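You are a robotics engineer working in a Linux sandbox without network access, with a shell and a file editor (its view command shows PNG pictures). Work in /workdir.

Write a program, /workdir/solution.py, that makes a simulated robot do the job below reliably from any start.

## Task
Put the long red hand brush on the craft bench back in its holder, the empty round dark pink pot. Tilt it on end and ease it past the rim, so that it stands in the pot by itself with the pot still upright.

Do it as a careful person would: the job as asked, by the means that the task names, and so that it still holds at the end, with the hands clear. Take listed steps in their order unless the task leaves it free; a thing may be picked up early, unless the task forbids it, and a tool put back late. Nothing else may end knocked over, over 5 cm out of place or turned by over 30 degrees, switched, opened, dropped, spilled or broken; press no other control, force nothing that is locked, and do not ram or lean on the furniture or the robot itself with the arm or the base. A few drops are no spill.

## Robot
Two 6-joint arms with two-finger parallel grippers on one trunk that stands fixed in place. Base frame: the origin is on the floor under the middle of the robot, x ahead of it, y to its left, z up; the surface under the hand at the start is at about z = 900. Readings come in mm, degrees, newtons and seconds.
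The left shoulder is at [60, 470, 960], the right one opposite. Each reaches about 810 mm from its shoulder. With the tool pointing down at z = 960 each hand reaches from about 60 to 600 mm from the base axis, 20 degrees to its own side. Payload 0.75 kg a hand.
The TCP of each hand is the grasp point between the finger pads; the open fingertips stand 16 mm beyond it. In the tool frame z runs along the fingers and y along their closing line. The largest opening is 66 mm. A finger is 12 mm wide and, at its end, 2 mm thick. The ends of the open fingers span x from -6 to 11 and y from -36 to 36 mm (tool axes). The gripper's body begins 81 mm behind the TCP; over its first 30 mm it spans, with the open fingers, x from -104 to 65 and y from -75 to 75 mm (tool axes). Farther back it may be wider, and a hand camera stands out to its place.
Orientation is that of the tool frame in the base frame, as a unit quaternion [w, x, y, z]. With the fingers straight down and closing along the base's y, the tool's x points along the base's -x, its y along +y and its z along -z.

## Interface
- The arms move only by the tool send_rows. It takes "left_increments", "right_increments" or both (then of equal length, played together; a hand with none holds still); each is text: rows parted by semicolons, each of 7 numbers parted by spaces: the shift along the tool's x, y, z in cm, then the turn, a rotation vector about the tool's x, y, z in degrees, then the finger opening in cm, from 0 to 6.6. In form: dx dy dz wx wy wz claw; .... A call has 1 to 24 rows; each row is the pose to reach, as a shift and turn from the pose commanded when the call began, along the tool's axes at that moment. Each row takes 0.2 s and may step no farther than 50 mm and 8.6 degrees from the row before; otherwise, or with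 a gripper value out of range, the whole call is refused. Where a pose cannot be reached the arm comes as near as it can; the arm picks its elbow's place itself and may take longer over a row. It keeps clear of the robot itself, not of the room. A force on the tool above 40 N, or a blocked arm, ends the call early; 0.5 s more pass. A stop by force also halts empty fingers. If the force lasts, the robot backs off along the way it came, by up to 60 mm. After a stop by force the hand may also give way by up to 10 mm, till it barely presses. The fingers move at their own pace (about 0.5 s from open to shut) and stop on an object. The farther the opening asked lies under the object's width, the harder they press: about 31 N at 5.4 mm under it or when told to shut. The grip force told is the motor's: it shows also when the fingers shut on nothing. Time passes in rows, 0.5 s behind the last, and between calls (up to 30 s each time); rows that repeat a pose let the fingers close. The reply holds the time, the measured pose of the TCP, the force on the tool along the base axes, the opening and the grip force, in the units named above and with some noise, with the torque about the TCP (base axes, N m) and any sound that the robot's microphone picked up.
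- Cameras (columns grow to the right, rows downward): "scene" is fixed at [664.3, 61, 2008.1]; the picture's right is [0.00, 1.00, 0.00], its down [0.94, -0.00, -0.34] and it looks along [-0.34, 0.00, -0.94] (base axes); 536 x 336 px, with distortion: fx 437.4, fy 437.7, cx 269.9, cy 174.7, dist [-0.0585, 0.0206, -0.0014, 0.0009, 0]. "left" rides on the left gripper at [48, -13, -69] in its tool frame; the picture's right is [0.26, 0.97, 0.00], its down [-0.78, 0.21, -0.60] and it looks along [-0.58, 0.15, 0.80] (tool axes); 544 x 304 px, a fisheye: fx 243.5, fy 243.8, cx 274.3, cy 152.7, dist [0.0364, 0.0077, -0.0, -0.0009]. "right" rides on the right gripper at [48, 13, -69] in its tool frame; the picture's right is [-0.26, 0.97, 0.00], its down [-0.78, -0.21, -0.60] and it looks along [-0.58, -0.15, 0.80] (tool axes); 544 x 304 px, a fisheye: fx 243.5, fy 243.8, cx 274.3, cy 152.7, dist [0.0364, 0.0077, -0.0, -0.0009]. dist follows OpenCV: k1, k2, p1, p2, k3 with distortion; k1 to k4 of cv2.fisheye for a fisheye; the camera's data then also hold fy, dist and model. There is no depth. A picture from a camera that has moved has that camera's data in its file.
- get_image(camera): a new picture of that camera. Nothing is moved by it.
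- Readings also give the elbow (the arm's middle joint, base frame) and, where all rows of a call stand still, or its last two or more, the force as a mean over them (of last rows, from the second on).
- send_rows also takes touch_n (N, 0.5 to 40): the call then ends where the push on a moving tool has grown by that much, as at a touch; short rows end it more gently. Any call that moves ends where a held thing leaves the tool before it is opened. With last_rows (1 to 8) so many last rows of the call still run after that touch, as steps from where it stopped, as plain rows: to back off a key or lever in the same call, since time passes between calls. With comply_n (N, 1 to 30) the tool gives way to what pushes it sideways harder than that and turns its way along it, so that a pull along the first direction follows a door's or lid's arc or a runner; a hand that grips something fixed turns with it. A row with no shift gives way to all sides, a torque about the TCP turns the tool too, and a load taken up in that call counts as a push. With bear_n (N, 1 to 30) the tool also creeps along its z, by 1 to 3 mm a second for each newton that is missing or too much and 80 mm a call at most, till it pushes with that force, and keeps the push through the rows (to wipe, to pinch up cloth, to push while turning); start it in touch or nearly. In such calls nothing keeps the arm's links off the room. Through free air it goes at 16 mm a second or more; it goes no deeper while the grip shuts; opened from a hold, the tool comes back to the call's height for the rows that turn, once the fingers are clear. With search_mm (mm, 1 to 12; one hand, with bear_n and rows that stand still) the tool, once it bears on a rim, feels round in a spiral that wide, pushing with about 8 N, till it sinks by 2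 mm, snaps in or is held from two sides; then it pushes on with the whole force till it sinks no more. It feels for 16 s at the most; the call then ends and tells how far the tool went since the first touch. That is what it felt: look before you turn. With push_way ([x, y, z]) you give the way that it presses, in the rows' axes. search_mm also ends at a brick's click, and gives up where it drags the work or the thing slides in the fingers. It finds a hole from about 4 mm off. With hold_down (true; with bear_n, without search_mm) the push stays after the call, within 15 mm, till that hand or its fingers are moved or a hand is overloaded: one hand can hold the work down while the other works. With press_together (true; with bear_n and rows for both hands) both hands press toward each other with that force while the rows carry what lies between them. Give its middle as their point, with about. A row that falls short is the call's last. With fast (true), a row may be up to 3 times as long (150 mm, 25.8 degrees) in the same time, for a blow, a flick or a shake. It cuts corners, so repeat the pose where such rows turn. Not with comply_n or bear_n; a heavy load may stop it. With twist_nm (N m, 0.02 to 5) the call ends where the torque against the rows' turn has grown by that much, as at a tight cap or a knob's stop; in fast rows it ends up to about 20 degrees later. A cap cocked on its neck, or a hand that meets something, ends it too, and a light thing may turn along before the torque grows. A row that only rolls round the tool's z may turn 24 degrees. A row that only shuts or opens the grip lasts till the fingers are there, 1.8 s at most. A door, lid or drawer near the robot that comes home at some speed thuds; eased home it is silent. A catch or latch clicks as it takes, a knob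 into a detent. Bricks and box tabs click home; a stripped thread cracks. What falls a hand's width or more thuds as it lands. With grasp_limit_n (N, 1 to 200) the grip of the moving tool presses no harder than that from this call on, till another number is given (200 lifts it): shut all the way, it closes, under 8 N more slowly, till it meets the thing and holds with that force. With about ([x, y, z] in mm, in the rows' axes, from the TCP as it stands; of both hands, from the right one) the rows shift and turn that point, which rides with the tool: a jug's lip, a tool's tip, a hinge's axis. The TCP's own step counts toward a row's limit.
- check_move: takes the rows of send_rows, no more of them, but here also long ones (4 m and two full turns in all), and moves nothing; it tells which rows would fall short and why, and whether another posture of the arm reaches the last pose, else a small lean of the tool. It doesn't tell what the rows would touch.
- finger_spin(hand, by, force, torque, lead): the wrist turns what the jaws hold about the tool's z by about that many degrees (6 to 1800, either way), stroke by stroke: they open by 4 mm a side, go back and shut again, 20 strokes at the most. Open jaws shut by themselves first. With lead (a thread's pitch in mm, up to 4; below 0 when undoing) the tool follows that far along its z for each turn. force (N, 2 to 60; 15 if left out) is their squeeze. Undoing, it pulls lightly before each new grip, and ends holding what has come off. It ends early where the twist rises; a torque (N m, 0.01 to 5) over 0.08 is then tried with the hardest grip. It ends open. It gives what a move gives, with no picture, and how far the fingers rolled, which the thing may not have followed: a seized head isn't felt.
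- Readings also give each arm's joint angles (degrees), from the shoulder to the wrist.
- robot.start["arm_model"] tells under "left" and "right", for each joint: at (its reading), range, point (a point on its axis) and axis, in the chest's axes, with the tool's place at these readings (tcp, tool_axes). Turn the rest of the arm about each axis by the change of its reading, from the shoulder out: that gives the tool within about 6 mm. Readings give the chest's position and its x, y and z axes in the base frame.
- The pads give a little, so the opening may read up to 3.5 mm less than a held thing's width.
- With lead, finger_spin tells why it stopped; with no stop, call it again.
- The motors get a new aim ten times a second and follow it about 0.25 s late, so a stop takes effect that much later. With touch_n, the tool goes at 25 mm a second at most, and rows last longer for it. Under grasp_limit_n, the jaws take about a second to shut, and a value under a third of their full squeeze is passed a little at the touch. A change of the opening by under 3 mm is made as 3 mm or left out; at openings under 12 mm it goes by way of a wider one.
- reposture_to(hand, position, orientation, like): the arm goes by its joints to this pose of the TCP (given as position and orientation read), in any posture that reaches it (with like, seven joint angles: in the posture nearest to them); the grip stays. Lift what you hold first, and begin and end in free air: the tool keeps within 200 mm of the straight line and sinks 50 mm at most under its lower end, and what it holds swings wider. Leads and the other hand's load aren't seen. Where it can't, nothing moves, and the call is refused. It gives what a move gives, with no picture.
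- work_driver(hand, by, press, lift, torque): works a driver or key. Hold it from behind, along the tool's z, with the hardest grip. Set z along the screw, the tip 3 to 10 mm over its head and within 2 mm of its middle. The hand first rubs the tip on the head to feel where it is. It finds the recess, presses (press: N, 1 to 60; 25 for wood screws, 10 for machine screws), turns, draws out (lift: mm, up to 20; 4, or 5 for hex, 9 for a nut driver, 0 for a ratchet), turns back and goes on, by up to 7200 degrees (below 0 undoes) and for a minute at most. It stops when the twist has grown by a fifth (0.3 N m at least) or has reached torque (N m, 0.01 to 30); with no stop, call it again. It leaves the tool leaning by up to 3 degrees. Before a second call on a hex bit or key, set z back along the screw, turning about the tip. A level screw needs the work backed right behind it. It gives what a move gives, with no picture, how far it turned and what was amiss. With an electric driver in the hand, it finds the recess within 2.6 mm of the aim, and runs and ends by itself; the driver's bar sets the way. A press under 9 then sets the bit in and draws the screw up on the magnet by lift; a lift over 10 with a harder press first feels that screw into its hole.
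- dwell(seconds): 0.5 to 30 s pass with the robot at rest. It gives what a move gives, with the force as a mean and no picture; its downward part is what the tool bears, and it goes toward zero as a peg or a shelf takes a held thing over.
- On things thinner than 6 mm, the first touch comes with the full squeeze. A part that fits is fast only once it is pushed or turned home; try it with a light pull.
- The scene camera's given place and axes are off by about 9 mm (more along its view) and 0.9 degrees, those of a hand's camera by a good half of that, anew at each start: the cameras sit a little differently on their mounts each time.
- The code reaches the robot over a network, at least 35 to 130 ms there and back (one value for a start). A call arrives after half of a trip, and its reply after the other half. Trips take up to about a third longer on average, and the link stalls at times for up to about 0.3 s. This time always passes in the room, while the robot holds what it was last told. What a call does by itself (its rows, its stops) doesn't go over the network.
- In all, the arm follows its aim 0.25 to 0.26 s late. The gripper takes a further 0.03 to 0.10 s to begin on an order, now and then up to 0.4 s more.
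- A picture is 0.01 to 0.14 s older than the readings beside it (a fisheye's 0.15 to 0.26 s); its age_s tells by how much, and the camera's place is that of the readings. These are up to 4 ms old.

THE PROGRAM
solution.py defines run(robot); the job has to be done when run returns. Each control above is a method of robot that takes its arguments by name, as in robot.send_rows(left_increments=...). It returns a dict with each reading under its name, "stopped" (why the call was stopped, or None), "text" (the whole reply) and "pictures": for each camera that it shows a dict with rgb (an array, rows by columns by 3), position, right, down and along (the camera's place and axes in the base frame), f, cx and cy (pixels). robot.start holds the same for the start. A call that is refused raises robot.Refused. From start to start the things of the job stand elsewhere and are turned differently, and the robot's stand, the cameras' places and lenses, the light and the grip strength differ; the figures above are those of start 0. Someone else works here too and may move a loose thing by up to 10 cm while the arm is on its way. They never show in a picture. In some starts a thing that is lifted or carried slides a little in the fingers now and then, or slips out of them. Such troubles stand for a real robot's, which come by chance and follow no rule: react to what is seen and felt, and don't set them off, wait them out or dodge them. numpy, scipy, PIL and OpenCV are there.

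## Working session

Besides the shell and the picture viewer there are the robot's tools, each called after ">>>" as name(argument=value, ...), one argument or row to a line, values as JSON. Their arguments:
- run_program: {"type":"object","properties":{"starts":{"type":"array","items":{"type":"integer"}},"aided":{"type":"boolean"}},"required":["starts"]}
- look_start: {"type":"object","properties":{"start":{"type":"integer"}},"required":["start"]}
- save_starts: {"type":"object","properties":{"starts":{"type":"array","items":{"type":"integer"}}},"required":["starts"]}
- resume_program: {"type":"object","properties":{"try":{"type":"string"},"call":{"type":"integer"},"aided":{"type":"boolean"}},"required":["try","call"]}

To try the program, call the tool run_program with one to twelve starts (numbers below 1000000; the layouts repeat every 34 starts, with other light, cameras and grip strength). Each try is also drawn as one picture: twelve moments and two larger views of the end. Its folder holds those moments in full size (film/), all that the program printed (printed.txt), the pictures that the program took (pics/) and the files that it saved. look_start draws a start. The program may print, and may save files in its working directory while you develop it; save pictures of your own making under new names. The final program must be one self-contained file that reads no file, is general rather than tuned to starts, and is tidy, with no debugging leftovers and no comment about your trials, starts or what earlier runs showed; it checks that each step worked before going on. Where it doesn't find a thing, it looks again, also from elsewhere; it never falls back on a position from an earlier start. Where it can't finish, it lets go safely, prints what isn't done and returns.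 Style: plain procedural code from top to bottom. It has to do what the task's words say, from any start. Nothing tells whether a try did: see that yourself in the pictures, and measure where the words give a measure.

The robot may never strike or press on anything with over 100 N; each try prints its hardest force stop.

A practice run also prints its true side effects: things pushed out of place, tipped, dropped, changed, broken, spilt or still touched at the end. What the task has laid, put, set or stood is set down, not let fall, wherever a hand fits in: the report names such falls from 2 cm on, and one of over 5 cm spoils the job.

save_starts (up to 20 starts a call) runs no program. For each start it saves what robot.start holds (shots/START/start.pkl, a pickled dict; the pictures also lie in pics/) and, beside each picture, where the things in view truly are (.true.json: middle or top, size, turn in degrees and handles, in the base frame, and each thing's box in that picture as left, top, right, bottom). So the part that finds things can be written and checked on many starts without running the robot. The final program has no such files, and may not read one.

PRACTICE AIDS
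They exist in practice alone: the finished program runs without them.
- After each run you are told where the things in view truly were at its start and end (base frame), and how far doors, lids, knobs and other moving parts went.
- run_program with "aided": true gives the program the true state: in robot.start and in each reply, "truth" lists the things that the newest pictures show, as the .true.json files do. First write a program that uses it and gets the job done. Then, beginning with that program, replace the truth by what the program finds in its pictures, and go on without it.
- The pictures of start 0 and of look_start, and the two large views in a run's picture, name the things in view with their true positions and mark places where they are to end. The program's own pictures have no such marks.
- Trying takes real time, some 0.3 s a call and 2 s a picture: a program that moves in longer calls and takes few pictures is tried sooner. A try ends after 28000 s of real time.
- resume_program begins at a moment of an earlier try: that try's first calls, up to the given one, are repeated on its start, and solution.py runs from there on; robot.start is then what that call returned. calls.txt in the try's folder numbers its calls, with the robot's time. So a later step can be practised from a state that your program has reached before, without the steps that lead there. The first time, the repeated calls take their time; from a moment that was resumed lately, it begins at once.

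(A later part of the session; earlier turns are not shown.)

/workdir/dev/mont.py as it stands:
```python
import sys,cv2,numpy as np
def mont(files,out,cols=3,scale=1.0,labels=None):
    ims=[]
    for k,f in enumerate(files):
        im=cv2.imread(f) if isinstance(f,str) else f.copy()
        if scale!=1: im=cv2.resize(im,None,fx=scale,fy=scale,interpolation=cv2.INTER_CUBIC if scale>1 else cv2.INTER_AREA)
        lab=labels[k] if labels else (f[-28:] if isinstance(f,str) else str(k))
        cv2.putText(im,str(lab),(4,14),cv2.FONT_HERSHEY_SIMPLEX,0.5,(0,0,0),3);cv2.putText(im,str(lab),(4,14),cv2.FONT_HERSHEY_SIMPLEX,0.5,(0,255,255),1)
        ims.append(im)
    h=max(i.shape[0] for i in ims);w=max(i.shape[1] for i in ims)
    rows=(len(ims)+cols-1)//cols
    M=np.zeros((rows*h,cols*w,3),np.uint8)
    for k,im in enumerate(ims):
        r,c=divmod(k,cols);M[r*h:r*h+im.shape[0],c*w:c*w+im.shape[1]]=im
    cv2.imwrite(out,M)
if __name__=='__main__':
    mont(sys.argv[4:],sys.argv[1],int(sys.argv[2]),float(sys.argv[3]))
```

View /workdir/dev/m1.png

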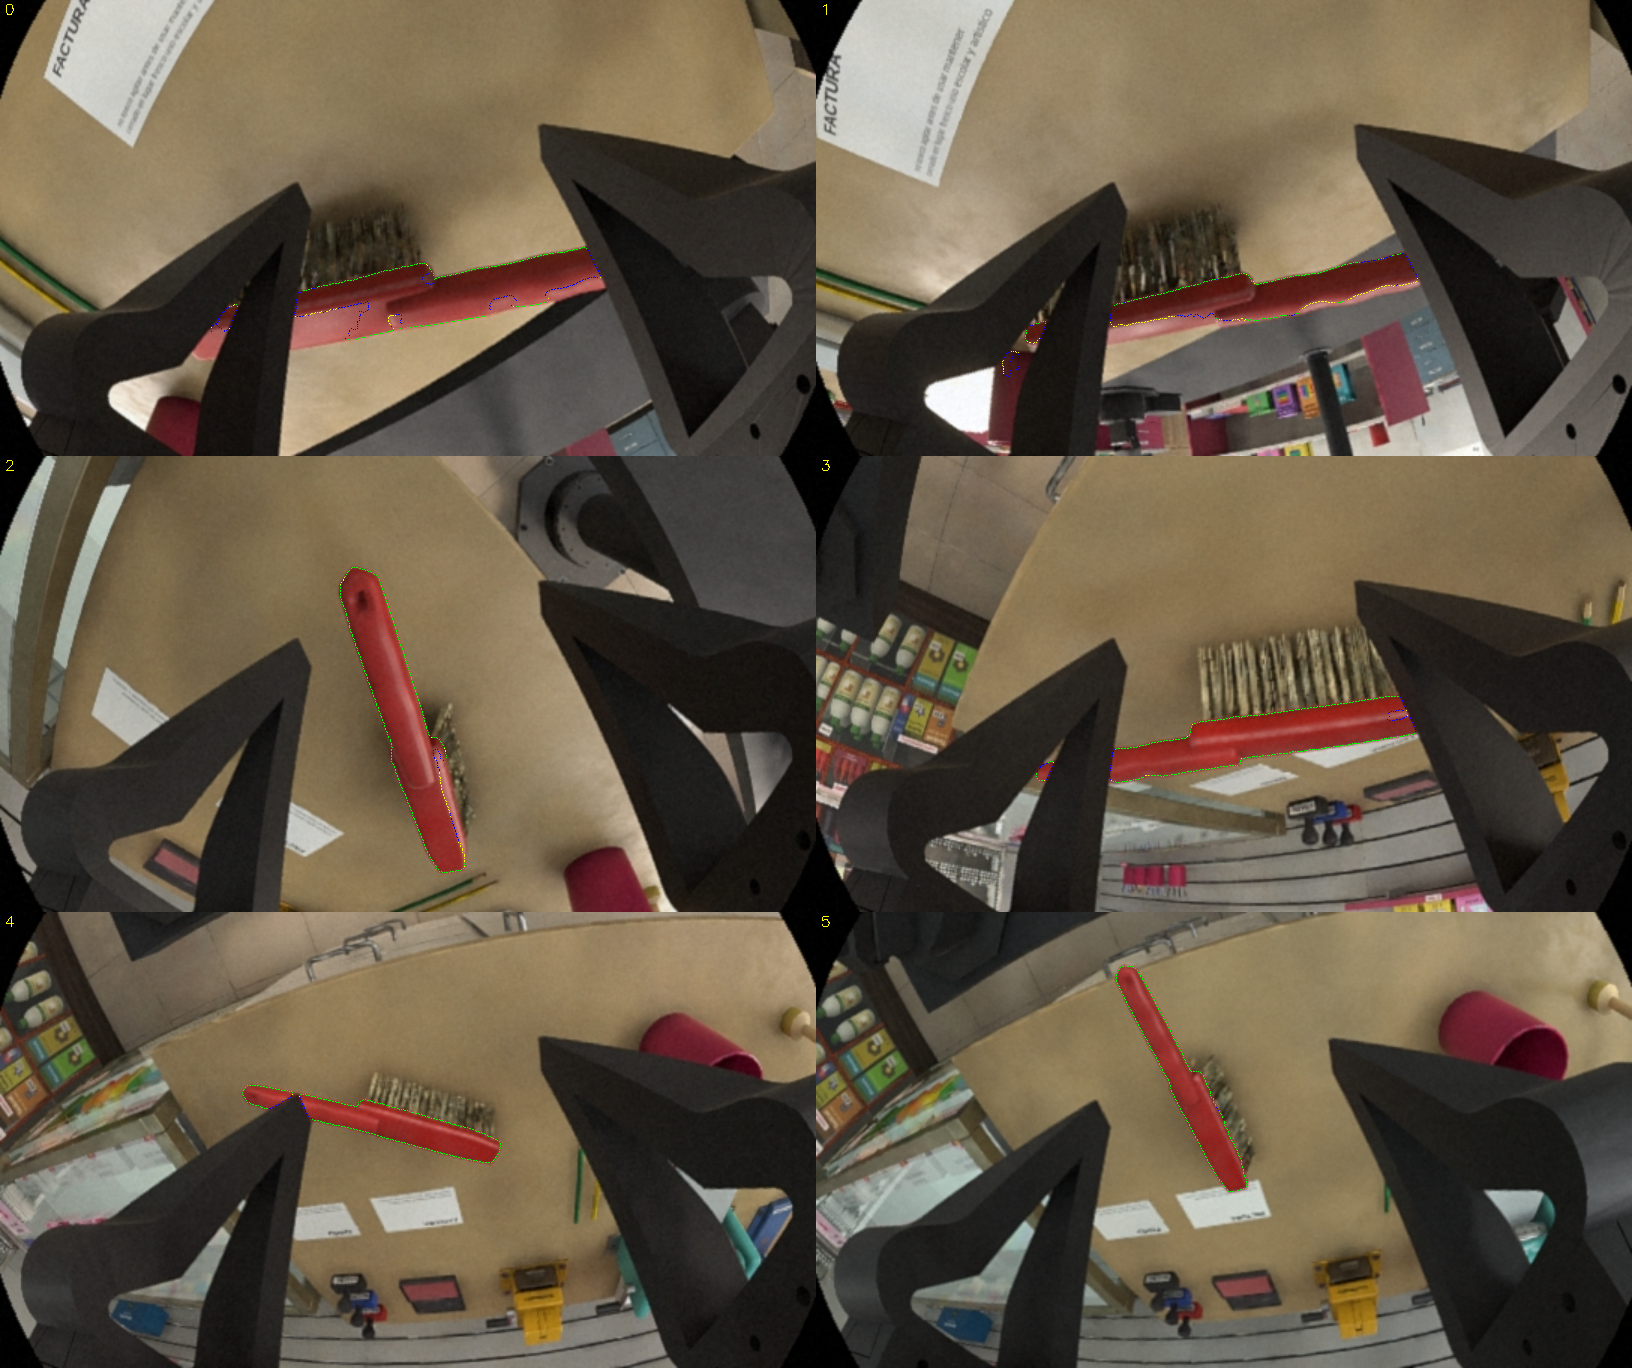

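```bash
cd /workdir; cat > dev/lib1.py <<'E'
import numpy as np, pickle
from scipy.spatial.transform import Rotation as Rot
UP=np.array([0,0,1.])
SH={'left':np.array([60,470,960.]),'right':np.array([60,-470,960.])}
RG=np.array([[-175,175],[-104,70],[2,178],[-175,175],[-105,126],[-175,175.]])
L1,L2,L3,OFF=np.hypot(300,60),300.,200.,np.degrees(np.arctan2(60,300))
def rv(v): return Rot.from_rotvec(v).as_matrix()
def tovec(R): return Rot.from_matrix(R).as_rotvec()
def pose(r,h):
    w,x,y,z=r[h+'_orientation']; return np.array(r[h+'_position'],float),Rot.from_quat([x,y,z,w]).as_matrix()
def quat(R):
    x,y,z,w=Rot.from_matrix(R).as_quat(); return [float(w),float(x),float(y),float(z)]
def eul(s,a): return Rot.from_euler(s,a,degrees=True).as_matrix()
def fk(h,q):
    s=1 if h=='right' else -1
    F=eul('ZY',[s*q[0],q[1]+q[2]]);R=F@eul('ZYZ',[s*q[3],q[4],s*q[5]])
    return SH[h]+eul('ZY',[s*q[0],q[1]+OFF])[:,2]*L1+F[:,2]*L2+R[:,2]*L3,R
def ik(h,p,R,flip=False):
    s=1 if h=='right' else -1
    w=p-L3*R[:,2]-SH[h];d=np.linalg.norm(w)
    if d>L1+L2-.5: return None
    q1=np.degrees(np.arctan2(w[1],w[0]))
    q2=np.degrees(np.arccos(w[2]/d)-np.arccos((L1**2+d*d-L2**2)/(2*L1*d)))-OFF
    q3=np.degrees(np.arccos((d*d-L1**2-L2**2)/(2*L1*L2)))+OFF
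    a,b,c=Rot.from_matrix(eul('ZY',[q1,q2+q3]).T@R).as_euler('ZYZ',degrees=True)
    if flip: a,b,c=a%360-180,-b,c%360-180
    return np.array([s*q1,q2,q3,s*a,b,s*c])
def joints(r,h): return np.delete(r[h+'_joint angles'],2)
def hd(a): return np.array([np.cos(np.radians(a)),np.sin(np.radians(a)),0])
def toolR(head,pitch): return eul('ZY',[head,180+pitch])
def line(p0,R0,p,R,step=20,astep=5):
    w=tovec(R0.T@R);n=int(max(1,np.ceil(max(np.linalg.norm(p-p0)/step,np.degrees(np.linalg.norm(w))/astep))))
    return [(p0+(p-p0)*k/n,R0@rv(w*k/n)) for k in range(1,n+1)]
E
cp dev/lib1.py solution.py; cat >> solution.py <<'E'
HULL=np.array([[x,y,z] for x in(-20,142) for y in(-22,22) for z in(0,60)]+[[-142,0,66]])
def run(robot):
    S={'r':robot.start};log=[('start',robot.start,None)];cmd={h:pose(robot.start,h) for h in SH}
    def truth(n): return [t for t in S['r']['truth'] if t['name']==n][0]
    def rec(tag,r,h='right'):
        S['r']=r;log.append((tag,r,dict(cmd)));b=truth('hand brush');p=truth('pen pot');qc=ik(h,*cmd[h])
        print('%-8s'%tag,r['time'],r[h+'_position'],joints(r,h),'dq',None if qc is None else (joints(r,h)-qc).round(1),'F',r[h+'_wrist_force'],r[h+'_finger_gap'],r[h+'_grip_force'],'B',b['centre'],b['yaw'],b['tilt'],b['handles'],'P',p['centre'],p['tilt'],r['stopped'])
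    def pic(tag,*cams):
        for c in cams: log.append((tag,{**S['r'],**robot.get_image(camera=c)},dict(cmd)))
    def rep(tag,h,p,R):
        r=robot.reposture_to(hand=h,position=p.tolist(),orientation=quat(R),like=np.insert(ik(h,p,R),2,0).tolist());cmd[h]=(p,R);rec(tag,r,h)
    def follow(tag,h,path,claw,chunk=23,**kw):
        for i in range(0,len(path),chunk):
            part=path[i:i+chunk];p0,R0=cmd[h]
            txt='; '.join(' '.join('%.3f'%v for v in [*(R0.T@(p-p0)/10),*np.degrees(tovec(R0.T@R)),claw/10]) for p,R in part)
            r=robot.send_rows(**{h+'_increments':txt},**kw);cmd[h]=part[-1];rec(tag,r,h)
            if r['stopped']: print(r['text']);cmd[h]=pose(r,h);return False
        return True
    def go(tag,h,p,R,claw,step=20,**kw): return follow(tag,h,line(*cmd[h],p,R,step),claw,**kw)
    def rel(tag,h,p,R,claw,step=10,**kw):
        pm,Rm=pose(S['r'],h);return go(tag,h,cmd[h][0]+p-pm,R@Rm.T@cmd[h][1],claw,step,**kw)
    def watch(tag,pot,az,dist=260,z=1160,pitch=-42):
        R=toolR(az+180,pitch)@eul('Z',0);c=np.r_[pot[:2],z]+dist*hd(az)
        rep(tag,'left',c-R@[48,-13,-69],R)
    try:
        pot=np.array(truth('pen pot')['centre']);watch('watch',pot,140)
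        pic('x','scene')
        for k in range(2):
            b=truth('hand brush');yaw=b['yaw'];Rb=eul('Z',yaw);o=np.array(b['centre'])-[0,0,39]
            G=np.array([-38,0,58.]);g=o+Rb@G;R=toolR(yaw,0)
            rep('hover','right',g+[0,0,80],R);pic('hover','right')
            if np.linalg.norm(np.array(truth('hand brush')['centre'])-b['centre'])<5:break
        rel('pre','right',g+[0,0,40],R,66);pic('pre','right');rel('pre','right',g+[0,0,12],R,66);rel('at','right',g,R,66);pic('at','right')
        follow('shut','right',[cmd['right']]*2,0);pic('shut','right')
        pm,Rm=pose(S['r'],'right');gp,gR=Rm.T@(o-pm),Rm.T@Rb
        go('lift','right',g+[0,0,50],R,0,10);pic('lift','right');go('lift','right',g+[0,0,100],R,0,10)
        arm=np.degrees(np.arctan2(*(pot-SH['right'])[1::-1]))
        def hand_for(pot,z,off=np.zeros(3)):
            n=-hd(arm-22);B=np.column_stack([-UP,np.cross(n,-UP),n]);Rh=B@gR.T
            return np.r_[pot[:2],z]+B@off-B@[142,0,30]-Rh@gp,Rh
        pf,Rf=hand_for(pot-130*hd(arm),1035);q0=ik('right',*cmd['right']);q1=ik('right',pf,Rf);print(q0,q1)
        n=int(abs(q1-q0)[3:].sum()/7)+10;path=[]
        for s in np.arange(1,n+1)/n:
            Rs=fk('right',q0+s*(q1-q0))[1];p=cmd['right'][0]*(1-s)+pf*s;p[2]=1000+35*s-((HULL@gR.T+gp)@Rs.T)[:,2].min();path.append((p,Rs))
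        follow('turn','right',path,0,chunk=8);pic('turned','right','left','scene')
        pot=np.array(truth('pen pot')['centre'])
        go('over','right',*hand_for(pot,1045),0);pic('over','right','left','scene')
        watch('watch',pot,100);pic('over','left')
        watch('watch',pot,120);pic('over','left')
        def tiperr():
            b=truth('hand brush');c=np.array(b['centre']);hv=np.array(b['handles'][0])-c
            pm,Rm=pose(S['r'],'right');B=Rm@gR;v=B@[-85,0,24]
            B=rv(np.cross(v,hv)/np.linalg.norm(v)/np.linalg.norm(hv))@B
            return Rm.T@(c-B@[0,0,39]-pm),Rm.T@B
        for z in (1030,1022,1018,1000,985):
            gp,gR=tiperr();pot=np.array(truth('pen pot')['centre'])
            rel('in%d'%z,'right',*hand_for(pot,z),0);pic('in','left')
        if PROBE:
            for u in ([0,0,1],[0,0,-1],[0,1,0],[0,-1,0]):
                pot=np.array(truth('pen pot')['centre'])
                for d in range(4,40,3):
                    rel('probe%d'%d,'right',*hand_for(pot,985,np.array(u)*d),0)
                    if np.linalg.norm(pot-truth('pen pot')['centre'])>1.5:break
                pic('probe','left')
            pot=np.array(truth('pen pot')['centre']);rel('back','right',*hand_for(pot,985),0)
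        for z in (965,945,925,915,908,903):
            gp,gR=tiperr();pot=np.array(truth('pen pot')['centre'])
            rel('in%d'%z,'right',*hand_for(pot,z),0);pic('in','left')
        pic('in','right','scene')
        follow('open','right',[cmd['right']]*3,32);pic('open','left')
        follow('open','right',[cmd['right']]*3,66);pic('open','left')
        p,R=cmd['right'];go('away','right',p-R[:,2]*110+UP*10,R,66,10)
        rec('end',robot.dwell(seconds=2));pic('end','left','right','scene')
    finally: pickle.dump(log,open('log.pkl','wb'))
PROBE=True
E
python3 -c "
import sys;sys.path.insert(0,'dev')
from lib1 import *
for tag,r in pickle.load(open('runs/003_start0/log.pkl','rb')):
    if 'right_position' in r:
        for h in SH: print(tag,h,(ik(h,*pose(r,h))-joints(r,h)).round(1),(fk(h,joints(r,h))[0]-pose(r,h)[0]).round(1))
" | head -8
```

```text
start left [ 0.1 -0.1  0.1 -0.   0.   0.1] [0.7 0.4 0.2]
start right [-0.  -0.1  0.1  0.   0.   0. ] [ 0.3  0.5 -0.4]
pre100 left [ 0.  -0.1  0.1  0.  -0.   0. ] [ 0.4 -0.1 -0.4]
pre100 right [ 0.1 -0.1  0.  -0.1  0.1  0. ] [ 0.4 -0.  -0.5]
pre40 left [ 0.  -0.1  0.1  0.  -0.   0. ] [ 0.5 -0.1  0. ]
pre40 right [-0.  -0.1  0.   0.1  0.  -0.1] [ 0.2  0.2 -0.7]
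pre40 left [ 0.  -0.1  0.2 -0.  -0.1  0. ] [ 0.4 -0.   0. ]
pre40 right [ 0.1 -0.1  0.1 -0.  -0.1  0.1] [ 0.4 -0.2 -0.1]
```

>>> run_program(
  starts=[0,17],
  aided=true,
)

```text
start 0: the program ran to its end; ended at 65 s after 82 calls; force stops 0; side effects: none; picture: runs/004_start0/film.png
truly, at the start (base frame, mm): hand brush middle [442.0, -303.0, 939.0], turned 58.0 degrees; pen pot middle [450.0, 50.0, 955.0], turned 180.0 degrees; paint dauber middle [430.0, 250.0, 955.0], turned 180.0 degrees
truly, at the end (base frame, mm): hand brush middle [448.0, 39.0, 1046.0], turned -154.0 degrees; pen pot middle [453.0, 46.0, 955.0], turned -178.0 degrees; paint dauber middle [430.0, 250.0, 955.0], turned 180.0 degrees; blunt yellow pencil middle [642.0, -38.0, 903.0], turned -90.0 degrees; blunt green pencil middle [642.0, -68.0, 903.0], turned -90.0 degrees; wedding card middle [635.0, 330.0, 900.0], turned -89.0 degrees; embossing mill bed middle [710.0, 130.0, 935.0], slid to 0.0 (shut 0.0, open 220.0)
truly, parts that move: embossing mill bed slides from 0 (shut) to 220 (open) mm: 0 at the start, 0 to 0 on the way, 0 at the end; stamp drawer slides from 0 (shut) to 396 (open) mm: 0 at the start, 0 to 0 on the way, 0 at the end; embossing mill crank turns from 0 (shut) to 720 (open) degrees: 0 at the start, 0 to 0 on the way, 0 at the end
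1   15.1   87.5 -109.8   32.3  -64.4] dq [-0.   1.6  0.4  1.3 -0.7 -1.3] F [-3.0, -6.9, -5.1] 21.6 31.0 B [443.0, 42.0, 1133.0] -102.0 90 [[423.0, 30.0, 1218.0]] P [453.0, 46.0, 955.0] 0 None
in965    50.1 [420.3, 16.9, 1157.3] [  63.1   15.2   90.6 -117.4   34.6  -55.3] dq [ 0.2  0.4 -0.   0.9 -0.6 -0.7] F [1.6, 2.5, 4.6] 21.6 31.2 B [442.0, 41.0, 1125.0] 56.0 92 [[419.0, 25.0, 1209.0]] P [453.0, 46.0, 955.0] 0 None
in945    51.6 [424.3, 18.3, 1119.5] [  62.8   17.6   93.  -119.9   35.6  -51.9] dq [ 0.2  0.6  0.2  0.1 -0.1  0.2] F [2.4, 3.0, 4.9] 21.6 31.2 B [445.0, 41.0, 1087.0] -110.0 90 [[424.0, 29.0, 1172.0]] P [453.0, 46.0, 955.0] 0 None
in925    52.7 [424.9, 18.6, 1099.3] [  62.6   18.9   94.7 -123.4   36.5  -47.5] dq [ 0.2  0.6 -0.1  0.8 -0.5 -0.8] F [1.1, 2.8, 4.6] 21.6 30.9 B [445.0, 42.0, 1067.0] -139.0 89 [[425.0, 30.0, 1152.0]] P [453.0, 46.0, 955.0] 0 None
in915    53.9 [425.4, 17.7, 1089.1] [  62.4   19.6   96.  -126.3   37.4  -43.9] dq [ 0.1  0.5 -0.   0.7 -1.  -0.4] F [1.3, 3.2, 4.7] 21.6 30.1 B [445.0, 42.0, 1057.0] -165.0 89 [[425.0, 29.0, 1142.0]] P [453.0, 46.0, 955.0] 0 None
in908    54.8 [426.5, 16.8, 1082.5] [  62.4   20.4   96.5 -127.6   38.8  -42.5] dq [ 0.   0.7 -0.1  0.3 -0.6  0.2] F [2.4, 3.7, 5.2] 21.6 30.9 B [446.0, 42.0, 1050.0] -64.0 90 [[426.0, 29.0, 1135.0]] P [453.0, 46.0, 955.0] 0 None
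in903    55.7 [427.1, 15.6, 1078.4] [  62.4   20.7   96.9 -127.8   39.7  -42.6] dq [-0.1  0.7 -0.3  1.  -0.4 -0.5] F [2.7, 2.3, 4.1] 21.6 30.7 B [447.0, 40.0, 1046.0] -46.0 90 [[426.0, 28.0, 1131.0]] P [453.0, 46.0, 955.0] 0 None
open     57.4 [426.7, 15.9, 1078.8] [  62.5   20.8   97.  -128.2   39.9  -42.6] dq [ 0.   0.8 -0.2  0.6 -0.2 -0.5] F [1.8, 2.1, 3.9] 31.5 0.0 B [448.0, 39.0, 1046.0] -154.0 90 [[428.0, 26.0, 1131.0]] P [453.0, 46.0, 955.0] 0 None
open     58.9 [426.6, 15.8, 1078.2] [  62.5   20.8   97.  -128.2   39.9  -42.7] dq [ 0.   0.8 -0.2  0.6 -0.2 -0.6] F [1.3, 2.1, 2.5] 65.5 0.0 B [448.0, 39.0, 1046.0] -154.0 90 [[428.0, 26.0, 1131.0]] P [453.0, 46.0, 955.0] 0 None
away     62.0 [335.8, -39.8, 1078.0] [  71.7    6.5  117.8 -123.3   49.5  -43. ] dq [-0.3  2.2 -0.4  0.2 -0.4 -0.1] F [5.9, 13.7, -2.7] 65.5 0.0 B [448.0, 39.0, 1046.0] -154.0 90 [[428.0, 26.0, 1131.0]] P [453.0, 46.0, 955.0] 0 None
end      64.6 [335.3, -40.3, 1077.7] [  71.8    6.4  118.  -123.3   49.5  -43. ] dq [-0.2  2.1 -0.2  0.2 -0.4 -0.1] F [5.5, 12.7, -3.2] 65.5 0.0 B [448.0, 39.0, 1046.0] -154.0 90 [[428.0, 26.0, 1131.0]] P [453.0, 46.0, 955.0] 0 None

start 17: the program ran to its end; ended at 68 s after 81 calls; force stops 1, the hardest at 40 N; side effects: none; picture: runs/004_start17/film.png
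truly, at the start (base frame, mm): hand brush middle [448.0, -192.0, 939.0], turned 62.0 degrees; pen pot middle [500.0, 150.0, 955.0], turned 180.0 degrees; paint dauber middle [480.0, 350.0, 955.0], turned 180.0 degrees
truly, at the end (base frame, mm): hand brush middle [495.0, 135.0, 1046.0], turned -147.0 degrees; pen pot middle [500.0, 141.0, 955.0], turned -180.0 degrees; paint dauber middle [480.0, 350.0, 955.0], turned 180.0 degrees; wedding card middle [685.0, 430.0, 900.0], turned -89.0 degrees; blunt yellow pencil middle [693.0, 62.0, 903.0], turned -90.0 degrees; blunt green pencil middle [693.0, 32.0, 903.0], turned -90.0 degrees; embossing mill bed middle [760.0, 230.0, 935.0], slid to 0.0 (shut 0.0, open 220.0)
truly, parts that move: embossing mill bed slides from 0 (shut) to 220 (open) mm: 0 at the start, 0 to 0 on the way, 0 at the end; stamp drawer slides from 0 (shut) to 396 (open) mm: 0 at the start, 0 to 0 on the way, 0 at the end; embossing mill crank turns from 0 (shut) to 720 (open) degrees: 0 at the start, 0 to 0 on the way, 0 at the end
  41.    38.3  -59.5   34.5 -120.8] dq [-0.1 -0.4 -0.  -0.5 -0.2  0.7] F [-0.2, 1.5, 2.2] 21.6 33.3 B [491.0, 134.0, 1125.0] -35.0 90 [[470.0, 121.0, 1210.0]] P [500.0, 141.0, 955.0] 0 None
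in965    52.8 [474.0, 117.0, 1157.9] [  62.5   40.9   41.7  -62.5   32.8 -116.4] dq [ 0.1 -0.5  0.2 -0.5 -0.1  1. ] F [2.4, 8.4, 5.1] 21.6 33.0 B [490.0, 138.0, 1105.0] -121.0 90 [[470.0, 124.0, 1190.0]] P [500.0, 141.0, 955.0] 0 None
in945    54.0 [476.8, 116.9, 1135.2] [  62.3   40.9   45.9  -67.7   31.3 -110.9] dq [ 0.1 -0.1  0.5 -1.  -0.2  1.4] F [4.5, 12.2, 3.1] 21.6 33.4 B [492.0, 137.0, 1081.0] -102.0 89 [[473.0, 125.0, 1167.0]] P [500.0, 141.0, 955.0] 0 None
in925    55.2 [477.5, 116.7, 1115.8] [  62.3   40.8   50.1  -75.6   30.  -101.9] dq [ 0.   0.5 -0.1 -0.2 -0.1  0.8] F [6.9, 14.5, 0.9] 21.6 32.9 B [493.0, 136.0, 1061.0] -95.0 89 [[474.0, 124.0, 1146.0]] P [500.0, 141.0, 955.0] 0 None
in915    56.2 [478.2, 115.5, 1108.7] [ 62.3  40.8  51.9 -80.   29.8 -97.5] dq [-0.1  0.8 -0.4  0.3  0.2 -0. ] F [7.7, 16.2, 1.2] 21.6 32.8 B [494.0, 135.0, 1054.0] -72.0 90 [[474.0, 123.0, 1139.0]] P [500.0, 141.0, 955.0] 0 None
in908    57.2 [477.7, 115.7, 1104.0] [ 62.3  40.7  53.3 -83.5  29.4 -93.8] dq [-0.2  0.9 -0.4 -0.2  0.1  0.1] F [9.0, 16.2, -0.3] 21.6 32.9 B [494.0, 135.0, 1049.0] -52.0 90 [[473.0, 123.0, 1133.0]] P [500.0, 141.0, 955.0] 0 None
in903    58.2 [476.9, 116.5, 1101.8] [ 62.3  40.7  54.  -85.1  29.  -91.7] dq [-0.2  0.9 -0.4 -1.3  0.2  0.7] F [10.7, 21.2, 2.4] 21.6 33.1 B [493.0, 136.0, 1046.0] -36.0 90 [[472.0, 123.0, 1131.0]] P [500.0, 141.0, 955.0] 0 None
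open     60.1 [476.2, 117.1, 1100.7] [ 62.3  40.6  54.1 -84.7  28.8 -91.7] dq [-0.2  0.8 -0.3 -0.9 -0.   0.7] F [8.3, 16.5, -0.2] 32.4 0.0 B [495.0, 135.0, 1046.0] -147.0 90 [[475.0, 121.0, 1131.0]] P [500.0, 141.0, 955.0] 0 None
open     61.7 [476.2, 116.9, 1101.6] [ 62.3  40.6  54.1 -85.   28.9 -91.4] dq [-0.2  0.8 -0.3 -1.2  0.1  1. ] F [3.1, 3.8, -0.7] 65.4 0.1 B [495.0, 135.0, 1046.0] -147.0 90 [[475.0, 121.0, 1131.0]] P [500.0, 141.0, 955.0] 0 None
away     64.9 [385.5, 58.3, 1120.3] [ 69.1  20.   84.8 -98.7  35.9 -73.8] dq [-0.2  1.2 -0.2 -0.7  0.1  0.7] F [8.1, 19.7, 0.4] 65.4 0.1 B [495.0, 135.0, 1046.0] -147.0 90 [[475.0, 121.0, 1131.0]] P [500.0, 141.0, 955.0] 0 None
end      67.5 [384.8, 57.6, 1120.1] [ 69.2  19.9  85.  -98.7  36.  -73.7] dq [-0.1  1.1 -0.  -0.7  0.2  0.8] F [8.3, 16.7, 0.0] 65.4 0.0 B [495.0, 135.0, 1046.0] -147.0 90 [[475.0, 121.0, 1131.0]] P [500.0, 141.0, 955.0] 0 None
```

```bash
cd /workdir; sed -e 's/  */ /g; s/\.0\([],]\)/\1/g' runs/004_start0/printed.txt | head -26 | cut -c1-230; grep probe runs/004_start0/printed.txt | sed -e 's/ .*B / B /; s/\.0//g'; echo; grep -v probe runs/004_start17/printed.txt | grep -v '^left\|^right\|^chest' | sed -e 's/  */ /g; s/\.0\([],]\)/\1/g' | sed -n '9,22p' | cut -c1-260;  python3 dev/mont.py dev/m1.png 3 1 $(ls runs/004_start0/pics/*.png | grep -v 000_ | head -14| tail -13 | sed '4d;5d') $(ls runs/004_start0/pics/*left.png | tail -1)
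```

```text
watch 2.0 [323.6, 173.7, 1134.5] [ 52.5 -16.9 102.7 -10.3 54.8 15.6] dq [-0.2 1.1 -0.4 0.2 0.7 -0.1] F [4.8, -5.5, 8.1] 66.0 0.0 B [442, -303, 939] 58.0 0 [[398, -375, 963]] P [450, 50, 955] 0 None
hover 4.0 [422.8, -333.4, 1028.6] [ 20.7 6.7 87.6 -0.1 87.3 -37.1] dq [ 0.3 1.6 -0.2 -0.1 0.3 0.5] F [12.7, 4.7, 6.4] 66.0 0.0 B [442, -303, 939] 58.0 0 [[398, -375, 963]] P [450, 50, 955] 0 None
pre 5.5 [422.3, -336.1, 994.5] [ 20.3 6.6 94.4 0. 79.6 -37.9] dq [ 0.1 2.2 -0.3 -0. 0.3 0.3] F [15.4, 7.6, 3.7] 66.0 0.0 B [442, -303, 939] 58.0 0 [[398, -375, 963]] P [450, 50, 955] 0 None
pre 6.8 [420.5, -336.1, 974] [ 20.3 6.5 98.5 0.1 74.6 -37.9] dq [-0.1 1.5 -0.2 0.1 0.4 -0.1] F [11.8, 4.2, 4.4] 66.0 0.0 B [442, -303, 939] 58.0 0 [[398, -375, 963]] P [450, 50, 955] 0 None
at 7.8 [421.4, -335.7, 966.3] [ 20.4 6.5 100. -0.2 72.1 -37.6] dq [-0.1 0.2 -0.1 -0.1 0.2 -0.1] F [3.2, -0.6, 6.8] 66.0 0.1 B [442, -303, 939] 58.0 0 [[398, -375, 963]] P [450, 50, 955] 0 None
shut 9.8 [421.4, -335.8, 964.8] [ 20.5 6.7 100.1 -0.3 72. -37.3] dq [ 0. 0.4 -0. -0.2 0.1 0.2] F [3.3, 0.1, 6.6] 21.6 30.9 B [444, -304, 939] 60.0 1 [[401, -377, 963]] P [450, 50, 955] 0 None
lift 11.5 [418.7, -336.6, 995.7] [ 20.5 6.7 94. -0.3 81. -37.3] dq [ 0.1 1. 1.2 -0.3 -0.5 0.3] F [-9, -3.6, -9.7] 21.6 30.9 B [441, -306, 968] 59.0 3 [[398, -378, 996]] P [450, 50, 955] 0 None
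lift 13.2 [422.1, -335.6, 1042.5] [ 20.5 6.6 85.1 -0.3 90.4 -37.3] dq [ 0.1 1.5 1. -0.3 -0.4 0.3] F [-7.7, -1.7, -11.6] 21.6 31.1 B [444, -305, 1015] 58.0 3 [[400, -376, 1043]] P [450, 50, 955] 0 None
[ 20.42760639 5.05090678 84.09967342 0. 90.8494198
 -37.57239361] [ 68.85439246 -8.22364838 107.24591081 -100.61608471 37.51221701
 -76.01417856]
turn 15.4 [405.9, -276.1, 1085.1] [ 40.3 4. 83.2 -22.4 90. -39.6] dq [-0.1 2.5 0.7 0.3 0.3 0.2] F [2.9, 2, -7.9] 21.6 31.2 B [425, -247, 1056] 78.0 23 [[401, -321, 1097]] P [450, 50, 955] 0 None
turn 17.6 [390.3, -216.6, 1134.3] [ 56.9 2. 84.4 -44.1 85.9 -49.6] dq [-0.4 2.4 -0.2 0.9 0.4 -0.5] F [8.8, 13.9, 4.5] 21.6 31.3 B [407, -189, 1103] 97.0 45 [[401, -256, 1160]] P [450, 50, 955] 0 None
turn 19.8 [373.9, -157.8, 1174.7] [ 67.9 -0.9 91.1 -63.9 74.6 -62.5] dq [-0.2 2.5 -0.2 0.9 0.4 0. ] F [6.9, 16.6, 4.7] 21.6 30.8 B [389, -135, 1141] 116.0 65 [[391, -181, 1216]] P [450, 50, 955] 0 None
turn 22.1 [356.7, -99.5, 1195.7] [ 71.2 -4.6 101.3 -83.2 54.4 -74.1] dq [ 0. 2.6 -0.1 0.5 0.6 0.3] F [5.2, 16.9, 2.5] 21.6 30.5 B [376, -82, 1161] 141.0 81 [[370, -102, 1247]] P [450, 50, 955] 0 None
turn 23.7 [344.8, -63.3, 1195.7] [ 69.1 -5.8 107.1 -99.8 38. -75.9] dq [ 0.2 2.4 -0.1 0.8 0.5 0.1] F [4, 16.6, 0.4] 21.6 30.8 B [368, -47, 1162] -102.0 87 [[348, -53, 1247]] P [450, 50, 955] 0 None
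over 26.1 [420.4, 32.7, 1208.1] [ 64.3 16.3 76.7 -90.5 32.5 -88.4] dq [ 0. 0.5 1.7 -0.8 0.3 1.3] F [-10, -16.6, -8] 21.6 31.0 B [443, 49, 1171] -100.0 87 [[423, 43, 1257]] P [450, 50, 955] 0 None
watch 28.2 [430.6, 227.8, 1134.2] [ 17.9 1.4 83.6 36.8 76.2 -64.6] dq [ 0.3 -0. 0.9 -0.8 -0.4 0.4] F [-14.1, 3, -9.1] 66.0 0.1 B [444, 50, 1172] -101.0 87 [[424, 44, 1257]] P [450, 50, 955] 0 None
watch 29.5 [377, 209.1, 1128.6] [ 30. -12.1 99.2 23.1 59.3 -35.9] dq [-0.3 2. -0.3 0.3 0.6 -0.6] F [13.1, -5.4, 7.3] 66.0 0.2 B [444, 50, 1172] -101.0 87 [[424, 44, 1258]] P [450, 50, 955] 0 None
in1030 30.4 [423.1, 34.6, 1194] [ 63.6 16.6 79.7 -98.6 30.9 -76.9] dq [-0. 2.6 0.1 1. -0.1 -0.2] F [7.8, 18.2, -0.3] 21.6 31.0 B [445, 54, 1158] -137.0 89 [[426, 43, 1244]] P [450, 50, 955] 0 None
in1022 31.6 [420.5, 28, 1196.2] [ 63.5 15.3 82.2 -103.4 31.2 -72.3] dq [-0.1 3.2 -0. 0.1 -0.4 0.4] F [11.5, 19.6, 0.1] 21.6 30.8 B [443, 49, 1162] 4.0 90 [[422, 36, 1246]] P [450, 50, 955] 0 None
in1018 32.5 [421, 24.5, 1194.6] [ 63.5 14.9 82.6 -102.3 31.8 -73.7] dq [-0.2 3.2 -0.2 -0.1 -0.3 0.1] F [11.5, 19.2, -1.3] 21.6 31.3 B [444, 44, 1160] -67.0 90 [[422, 33, 1245]] P [450, 50, 955] 0 None
in1000 33.6 [419.5, 22.3, 1178.6] [ 63.6 14.8 85.7 -106.1 32.3 -67.3] dq [-0.1 2.9 0. 0.5 -0.2 -0.1] F [10.1, 18.2, 0.5] 21.6 30.7 B [441, 44, 1144] 145.0 90 [[421, 30, 1229]] P [450, 50, 955] 0 None
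in985 34.7 [417.3, 22, 1171.9] [ 63.6 14.8 87.3 -109.9 32.5 -63.7] dq [-0.1 2. -0.2 0.4 -0.7 0.1] F [7.1, 11.3, 2.7] 21.6 30.7 B [439, 44, 1138] 98.0 90 [[419, 30, 1223]] P [450, 50, 955] 0 None
probe4 35.8 [418.1, 19.5, 1166.3] [ 63.6 14.8 88.2 -110. 33.2 -63.8] dq [-0.2 1.6 -0.2 0.5 -0.5 -0. ] F [6.2, 7.7, 2.2] 21.6 30.9 B [440, 41, 1133] -107.0 90 [[419, 29, 1217]] P [450, 50, 955] 0 None
probe7 36.6 [414.3, 20.7, 1161] [ 64. 14.8 88.9 -110.1 33.6 -63.5] dq [-0.3 1.6 -0.1 0.2 -0.6 0.3] F [6, 8.8, 2] 21.6 30.9 B [436, 42, 1127] -122.0 89 [[416, 30, 1212]] P [450, 50, 955] 0 None
probe4 B [440, 41, 1133] -107 90 [[419, 29, 1217]] P [450, 50, 955] 0 None
probe7 B [436, 42, 1127] -122 89 [[416, 30, 1212]] P [450, 50, 955] 0 None
probe10 B [434, 42, 1124] -117 89 [[414, 30, 1209]] P [449, 48, 955] 0 None
probe4 B [440, 41, 1133] -109 90 [[419, 29, 1218]] P [448, 48, 955] 0 None
probe7 B [448, 46, 1130] -75 90 [[427, 34, 1214]] P [448, 48, 955] 0 None
probe10 B [450, 48, 1128] -135 89 [[430, 37, 1213]] P [448, 48, 955] 0 None
probe13 B [452, 50, 1129] -138 89 [[432, 39, 1214]] P [448, 48, 955] 0 None
probe16 B [454, 53, 1127] -127 89 [[434, 41, 1212]] P [450, 48, 955] 0 None
probe19 B [457, 53, 1127] -119 89 [[437, 42, 1212]] P [454, 50, 955] 0 None
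probe4 B [454, 50, 1108] -115 88 [[435, 41, 1194]] P [454, 50, 955] 0 None
probe7 B [449, 40, 1131] -90 90 [[429, 28, 1216]] P [454, 50, 955] 0 None
probe10 B [450, 38, 1127] -143 90 [[430, 25, 1212]] P [454, 50, 955] 0 None
probe13 B [454, 35, 1127] -133 89 [[434, 23, 1212]] P [454, 48, 955] 0 None
probe4 B [443, 41, 1132] -106 89 [[423, 30, 1217]] P [453, 46, 955] 0 None

[ 33.44015539 16.97148115 67.56210174 0. 95.46641711
 -28.55984461] [ 66.58916134 11.84810439 82.30419289 -94.42599869 33.72607106
 -84.11839248]
turn 14.9 [424, -177, 1075] [ 46.9 17.3 66.2 -19.3 90.9 -34.7] dq [-0.5 1.6 0.6 0.7 0.4 -0.2] F [-5.8, -6.9, -10.7] 21.6 33.0 B [438, -143, 1041] 78.0 24 [[413, -218, 1081]] P [500, 150, 955] 0 None
turn 17.2 [416.1, -123.6, 1114.2] [ 58.9 17. 66.3 -39.5 84.3 -45.5] dq [-0.1 1.5 0.5 0.5 0.3 0. ] F [1.7, 3.7, -0.8] 21.6 33.7 B [428, -90, 1078] 94.0 46 [[418, -161, 1129]] P [500, 150, 955] 0 None
turn 19.4 [411, -70.5, 1155] [ 66.3 16.8 68.5 -57.1 73.8 -60.8] dq [-0.2 2.3 -0.3 0.8 0.6 -0.2] F [5.8, 11.7, 1.6] 21.6 33.2 B [422, -40, 1116] 109.0 66 [[420, -97, 1183]] P [500, 150, 955] 0 None
turn 21.7 [406.9, -16.5, 1181.2] [ 68.8 15.7 74.7 -73.2 56.6 -75.6] dq [-0.1 3.2 -0.6 0.8 0.7 -0.1] F [8.7, 20.4, 3.3] 21.6 33.4 B [419, 9, 1139] 119.0 83 [[412, -26, 1220]] P [500, 150, 955] 0 None
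turn 23.9 [397.8, 34.3, 1187.3] [ 66.8 14.7 81.9 -93.2 34.3 -84.5] dq [ 0.2 2.9 -0.4 1.2 0.6 -0.4] F [5.8, 18.2, 1.3] 21.6 32.8 B [414, 55, 1146] 4.0 93 [[389, 41, 1229]] P [500, 150, 955] 0 None
over 26.4 [468.2, 130.7, 1209.2] [ 63.9 51. 16.4 -54.4 39.1 -132.1] dq None F [-3.6, -14.4, -2.7] 21.6 33.1 B [487, 154, 1174] 18.0 96 [[459, 137, 1256]] P [500, 150, 955] 0 None
watch 28.5 [480.6, 327.9, 1135.3] [ 1.8 8. 75. 40.3 87.7 -76.2] dq [ 0.3 -0.1 0.9 -0.7 -0.5 0. ] F [-15.4, -0.5, -7.7] 66.0 0.0 B [488, 155, 1172] 18.0 96 [[460, 138, 1254]] P [500, 150, 955] 0 None
watch 30.0 [428, 311, 1128.6] [ 8.2 -9.3 96.5 34. 69.6 -56.9] dq [-0.1 2.1 -0.4 -0.2 0.4 -0.1] F [15.3, 0.3, 6.6] 66.0 0.0 B [489, 155, 1172] 18.0 96 [[461, 138, 1254]] P [500, 150, 955] 0 None
in1030 31.0 [469.6, 131.7, 1203.7] [ 63.8 52.4 14. -51.9 40.1 -134.2] dq None F [0.5, 4.7, -1.6] 21.6 33.2 B [489, 155, 1169] 18.0 95 [[462, 139, 1251]] P [500, 150, 955] 0 None
in1022 32.2 [472.9, 127.6, 1191.4] [ 63.2 51.9 14.6 -46.9 42.6 -138.3] dq None F [-1.1, -7.7, -2.9] 21.6 33.1 B [490, 149, 1155] -24.0 91 [[468, 137, 1240]] P [500, 150, 955] 0 None
in1018 33.4 [478.2, 128.4, 1175.5] [ 62.6 51.7 17. -45.9 42.1 -137.3] dq None F [5.7, 18.8, -4.8] 21.6 32.7 B [494, 149, 1138] -106.0 89 [[474, 137, 1223]] P [500, 150, 955] 0 None
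```

View /workdir/dev/m1.png

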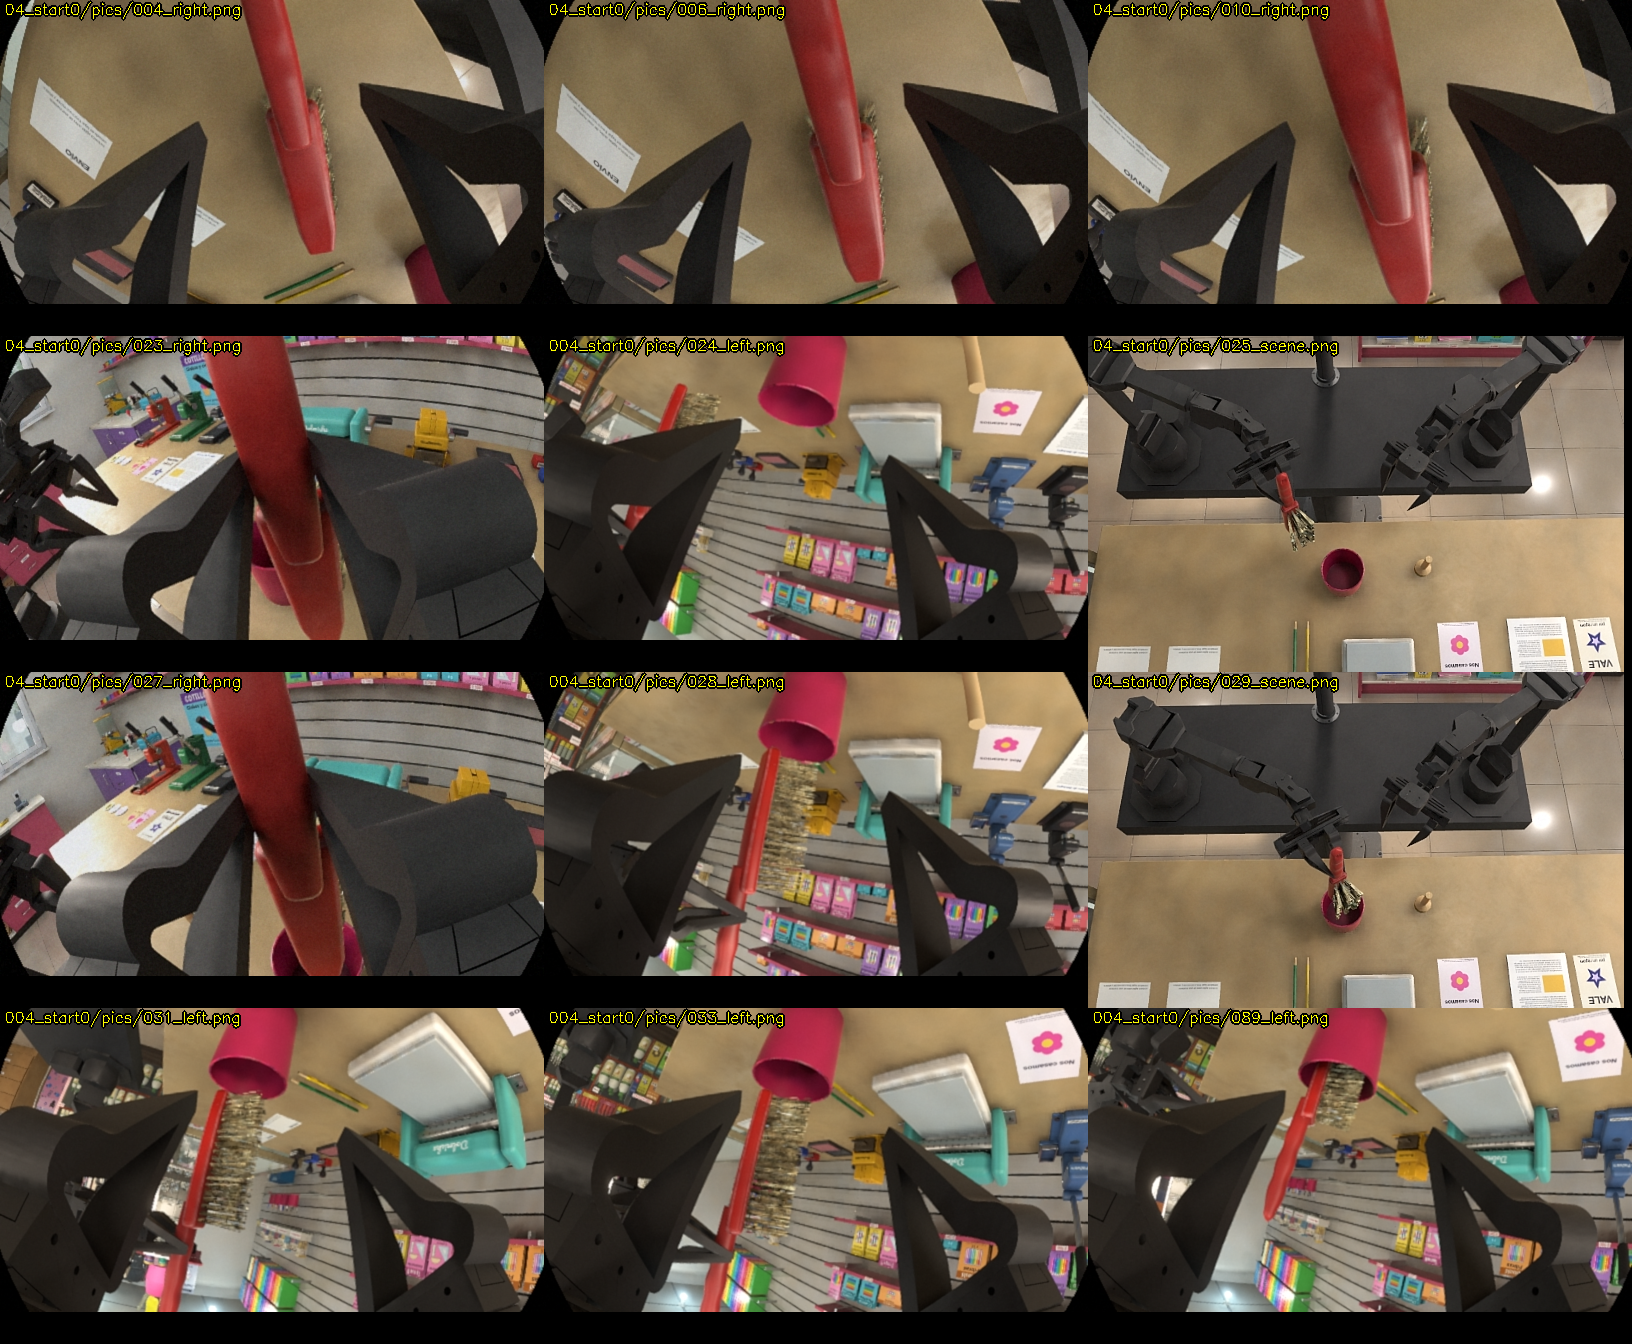

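```bash
cd /workdir; grep -n -B2 -A3 -i "stop\|force.*limit\|above" runs/004_start17/printed.txt | grep -v 'left_\|right_' | sed -e 's/  */ /g' | cut -c1-330 | head -12
sed -i 's/^PROBE=True/PROBE=False\nimport builtins\ndef print(*a): builtins.print(*a,file=open("trace.txt","a"))/' solution.py; sed -i "s/pic('in','left')\$/z in(1018,985,945,903) and pic('in','left')/; s/dist=260,z=1160,pitch=-42/dist=280,z=1170,pitch=-34/; s/toolR(az+180,pitch)/toolR(az+172,pitch)/" solution.py; cp solution.py dev/aided1.py
```

```text
31-probe13 42.6 [485.8, 127.6, 1158.9] [ 62. 48.5 26.8 -52.3 37. -129.5] dq None F [-7.6, -17.4, -9.2] 21.6 32.5 B [502.0, 147.0, 1114.0] -89.0 89 [[482.0, 135.0, 1199.0]] P [497.0, 146.0, 955.0] 0 None
32-probe16 43.5 [486.3, 125.7, 1180.2] [ 62. 51.9 17.2 -48.2 40.2 -134.7] dq None F [-6.3, -17.0, -3.1] 21.6 33.4 B [503.0, 147.0, 1137.0] -3.0 91 [[482.0, 133.0, 1221.0]] P [501.0, 147.0, 955.0] 0 None
33:probe4 44.9 [489.8, 133.3, 1115.3] [ 62. 50.3 29.8 -53.9 36.6 -127.2] dq None F [-11.0, -25.2, -6.7] 21.6 33.2 B [504.0, 150.0, 1068.0] -115.0 86 [[488.0, 143.0, 1155.0]] P [501.0, 147.0, 955.0] 0 stopped in row 2 (right hand): the force on the tool passed its limit at 40 N (the readings are from after the stop); the commande
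34-time: 44.9
--
52-chest position: [0.0, -0.1, 960.1]
53-chest axes: [[1.0, 0.0, -0.0001], [0.0, 1.0, -0.0001], [0.0001, 0.0001, 1.0]]
54:stops so far: 1, the hardest at 40 N
55:stopped in row 2 (right hand): the force on the tool passed its limit at 40 N (the readings are from after the stop); the commanded pose is now the measured one
56-probe7 46.8 [484.5, 123.3, 1138.0] [ 61.9 45.3 36. -57.2 34.6 -123.2] dq [ 0. 2.9 -1.3 0.6 0.3 -0.6] F [16.6, 35.1, 1.7] 21.6 33.1 B [500.0, 142.0, 1085.0] -109.0 87 [[481.0, 133.0, 1170.0]] P [501.0, 146.0, 955.0] 0 None
57-probe10 48.0 [482.7, 114.4, 1165.4] [ 61.7 42.5 37.3 -58. 34.2 -122. ] dq [ 0.2 2.8 -0.8 -0.1 0.3 0.5] F [12.7, 29.4, 0.0] 21.6 33.0 B [498.0, 135.0, 1113.0] -99.0 89 [[479.0, 122.0, 1198.0]] P [501.0, 146.0, 955.0] 0 None
58-probe13 49.0 [484.2, 109.8, 1166.4] [ 61.2 41. 39.8 -58.7 32.9 -121.2] dq [ 0.1 2.3 -0.2 -0.5 -0.1 1.2] F [14.8, 33.9, 2.2] 21.6 33.3 B [500.0, 130.0, 1114.0] -89.0 89 [[480.0, 118.0, 1199.0]] P [500.0, 143.0, 955.0] 0 None
```

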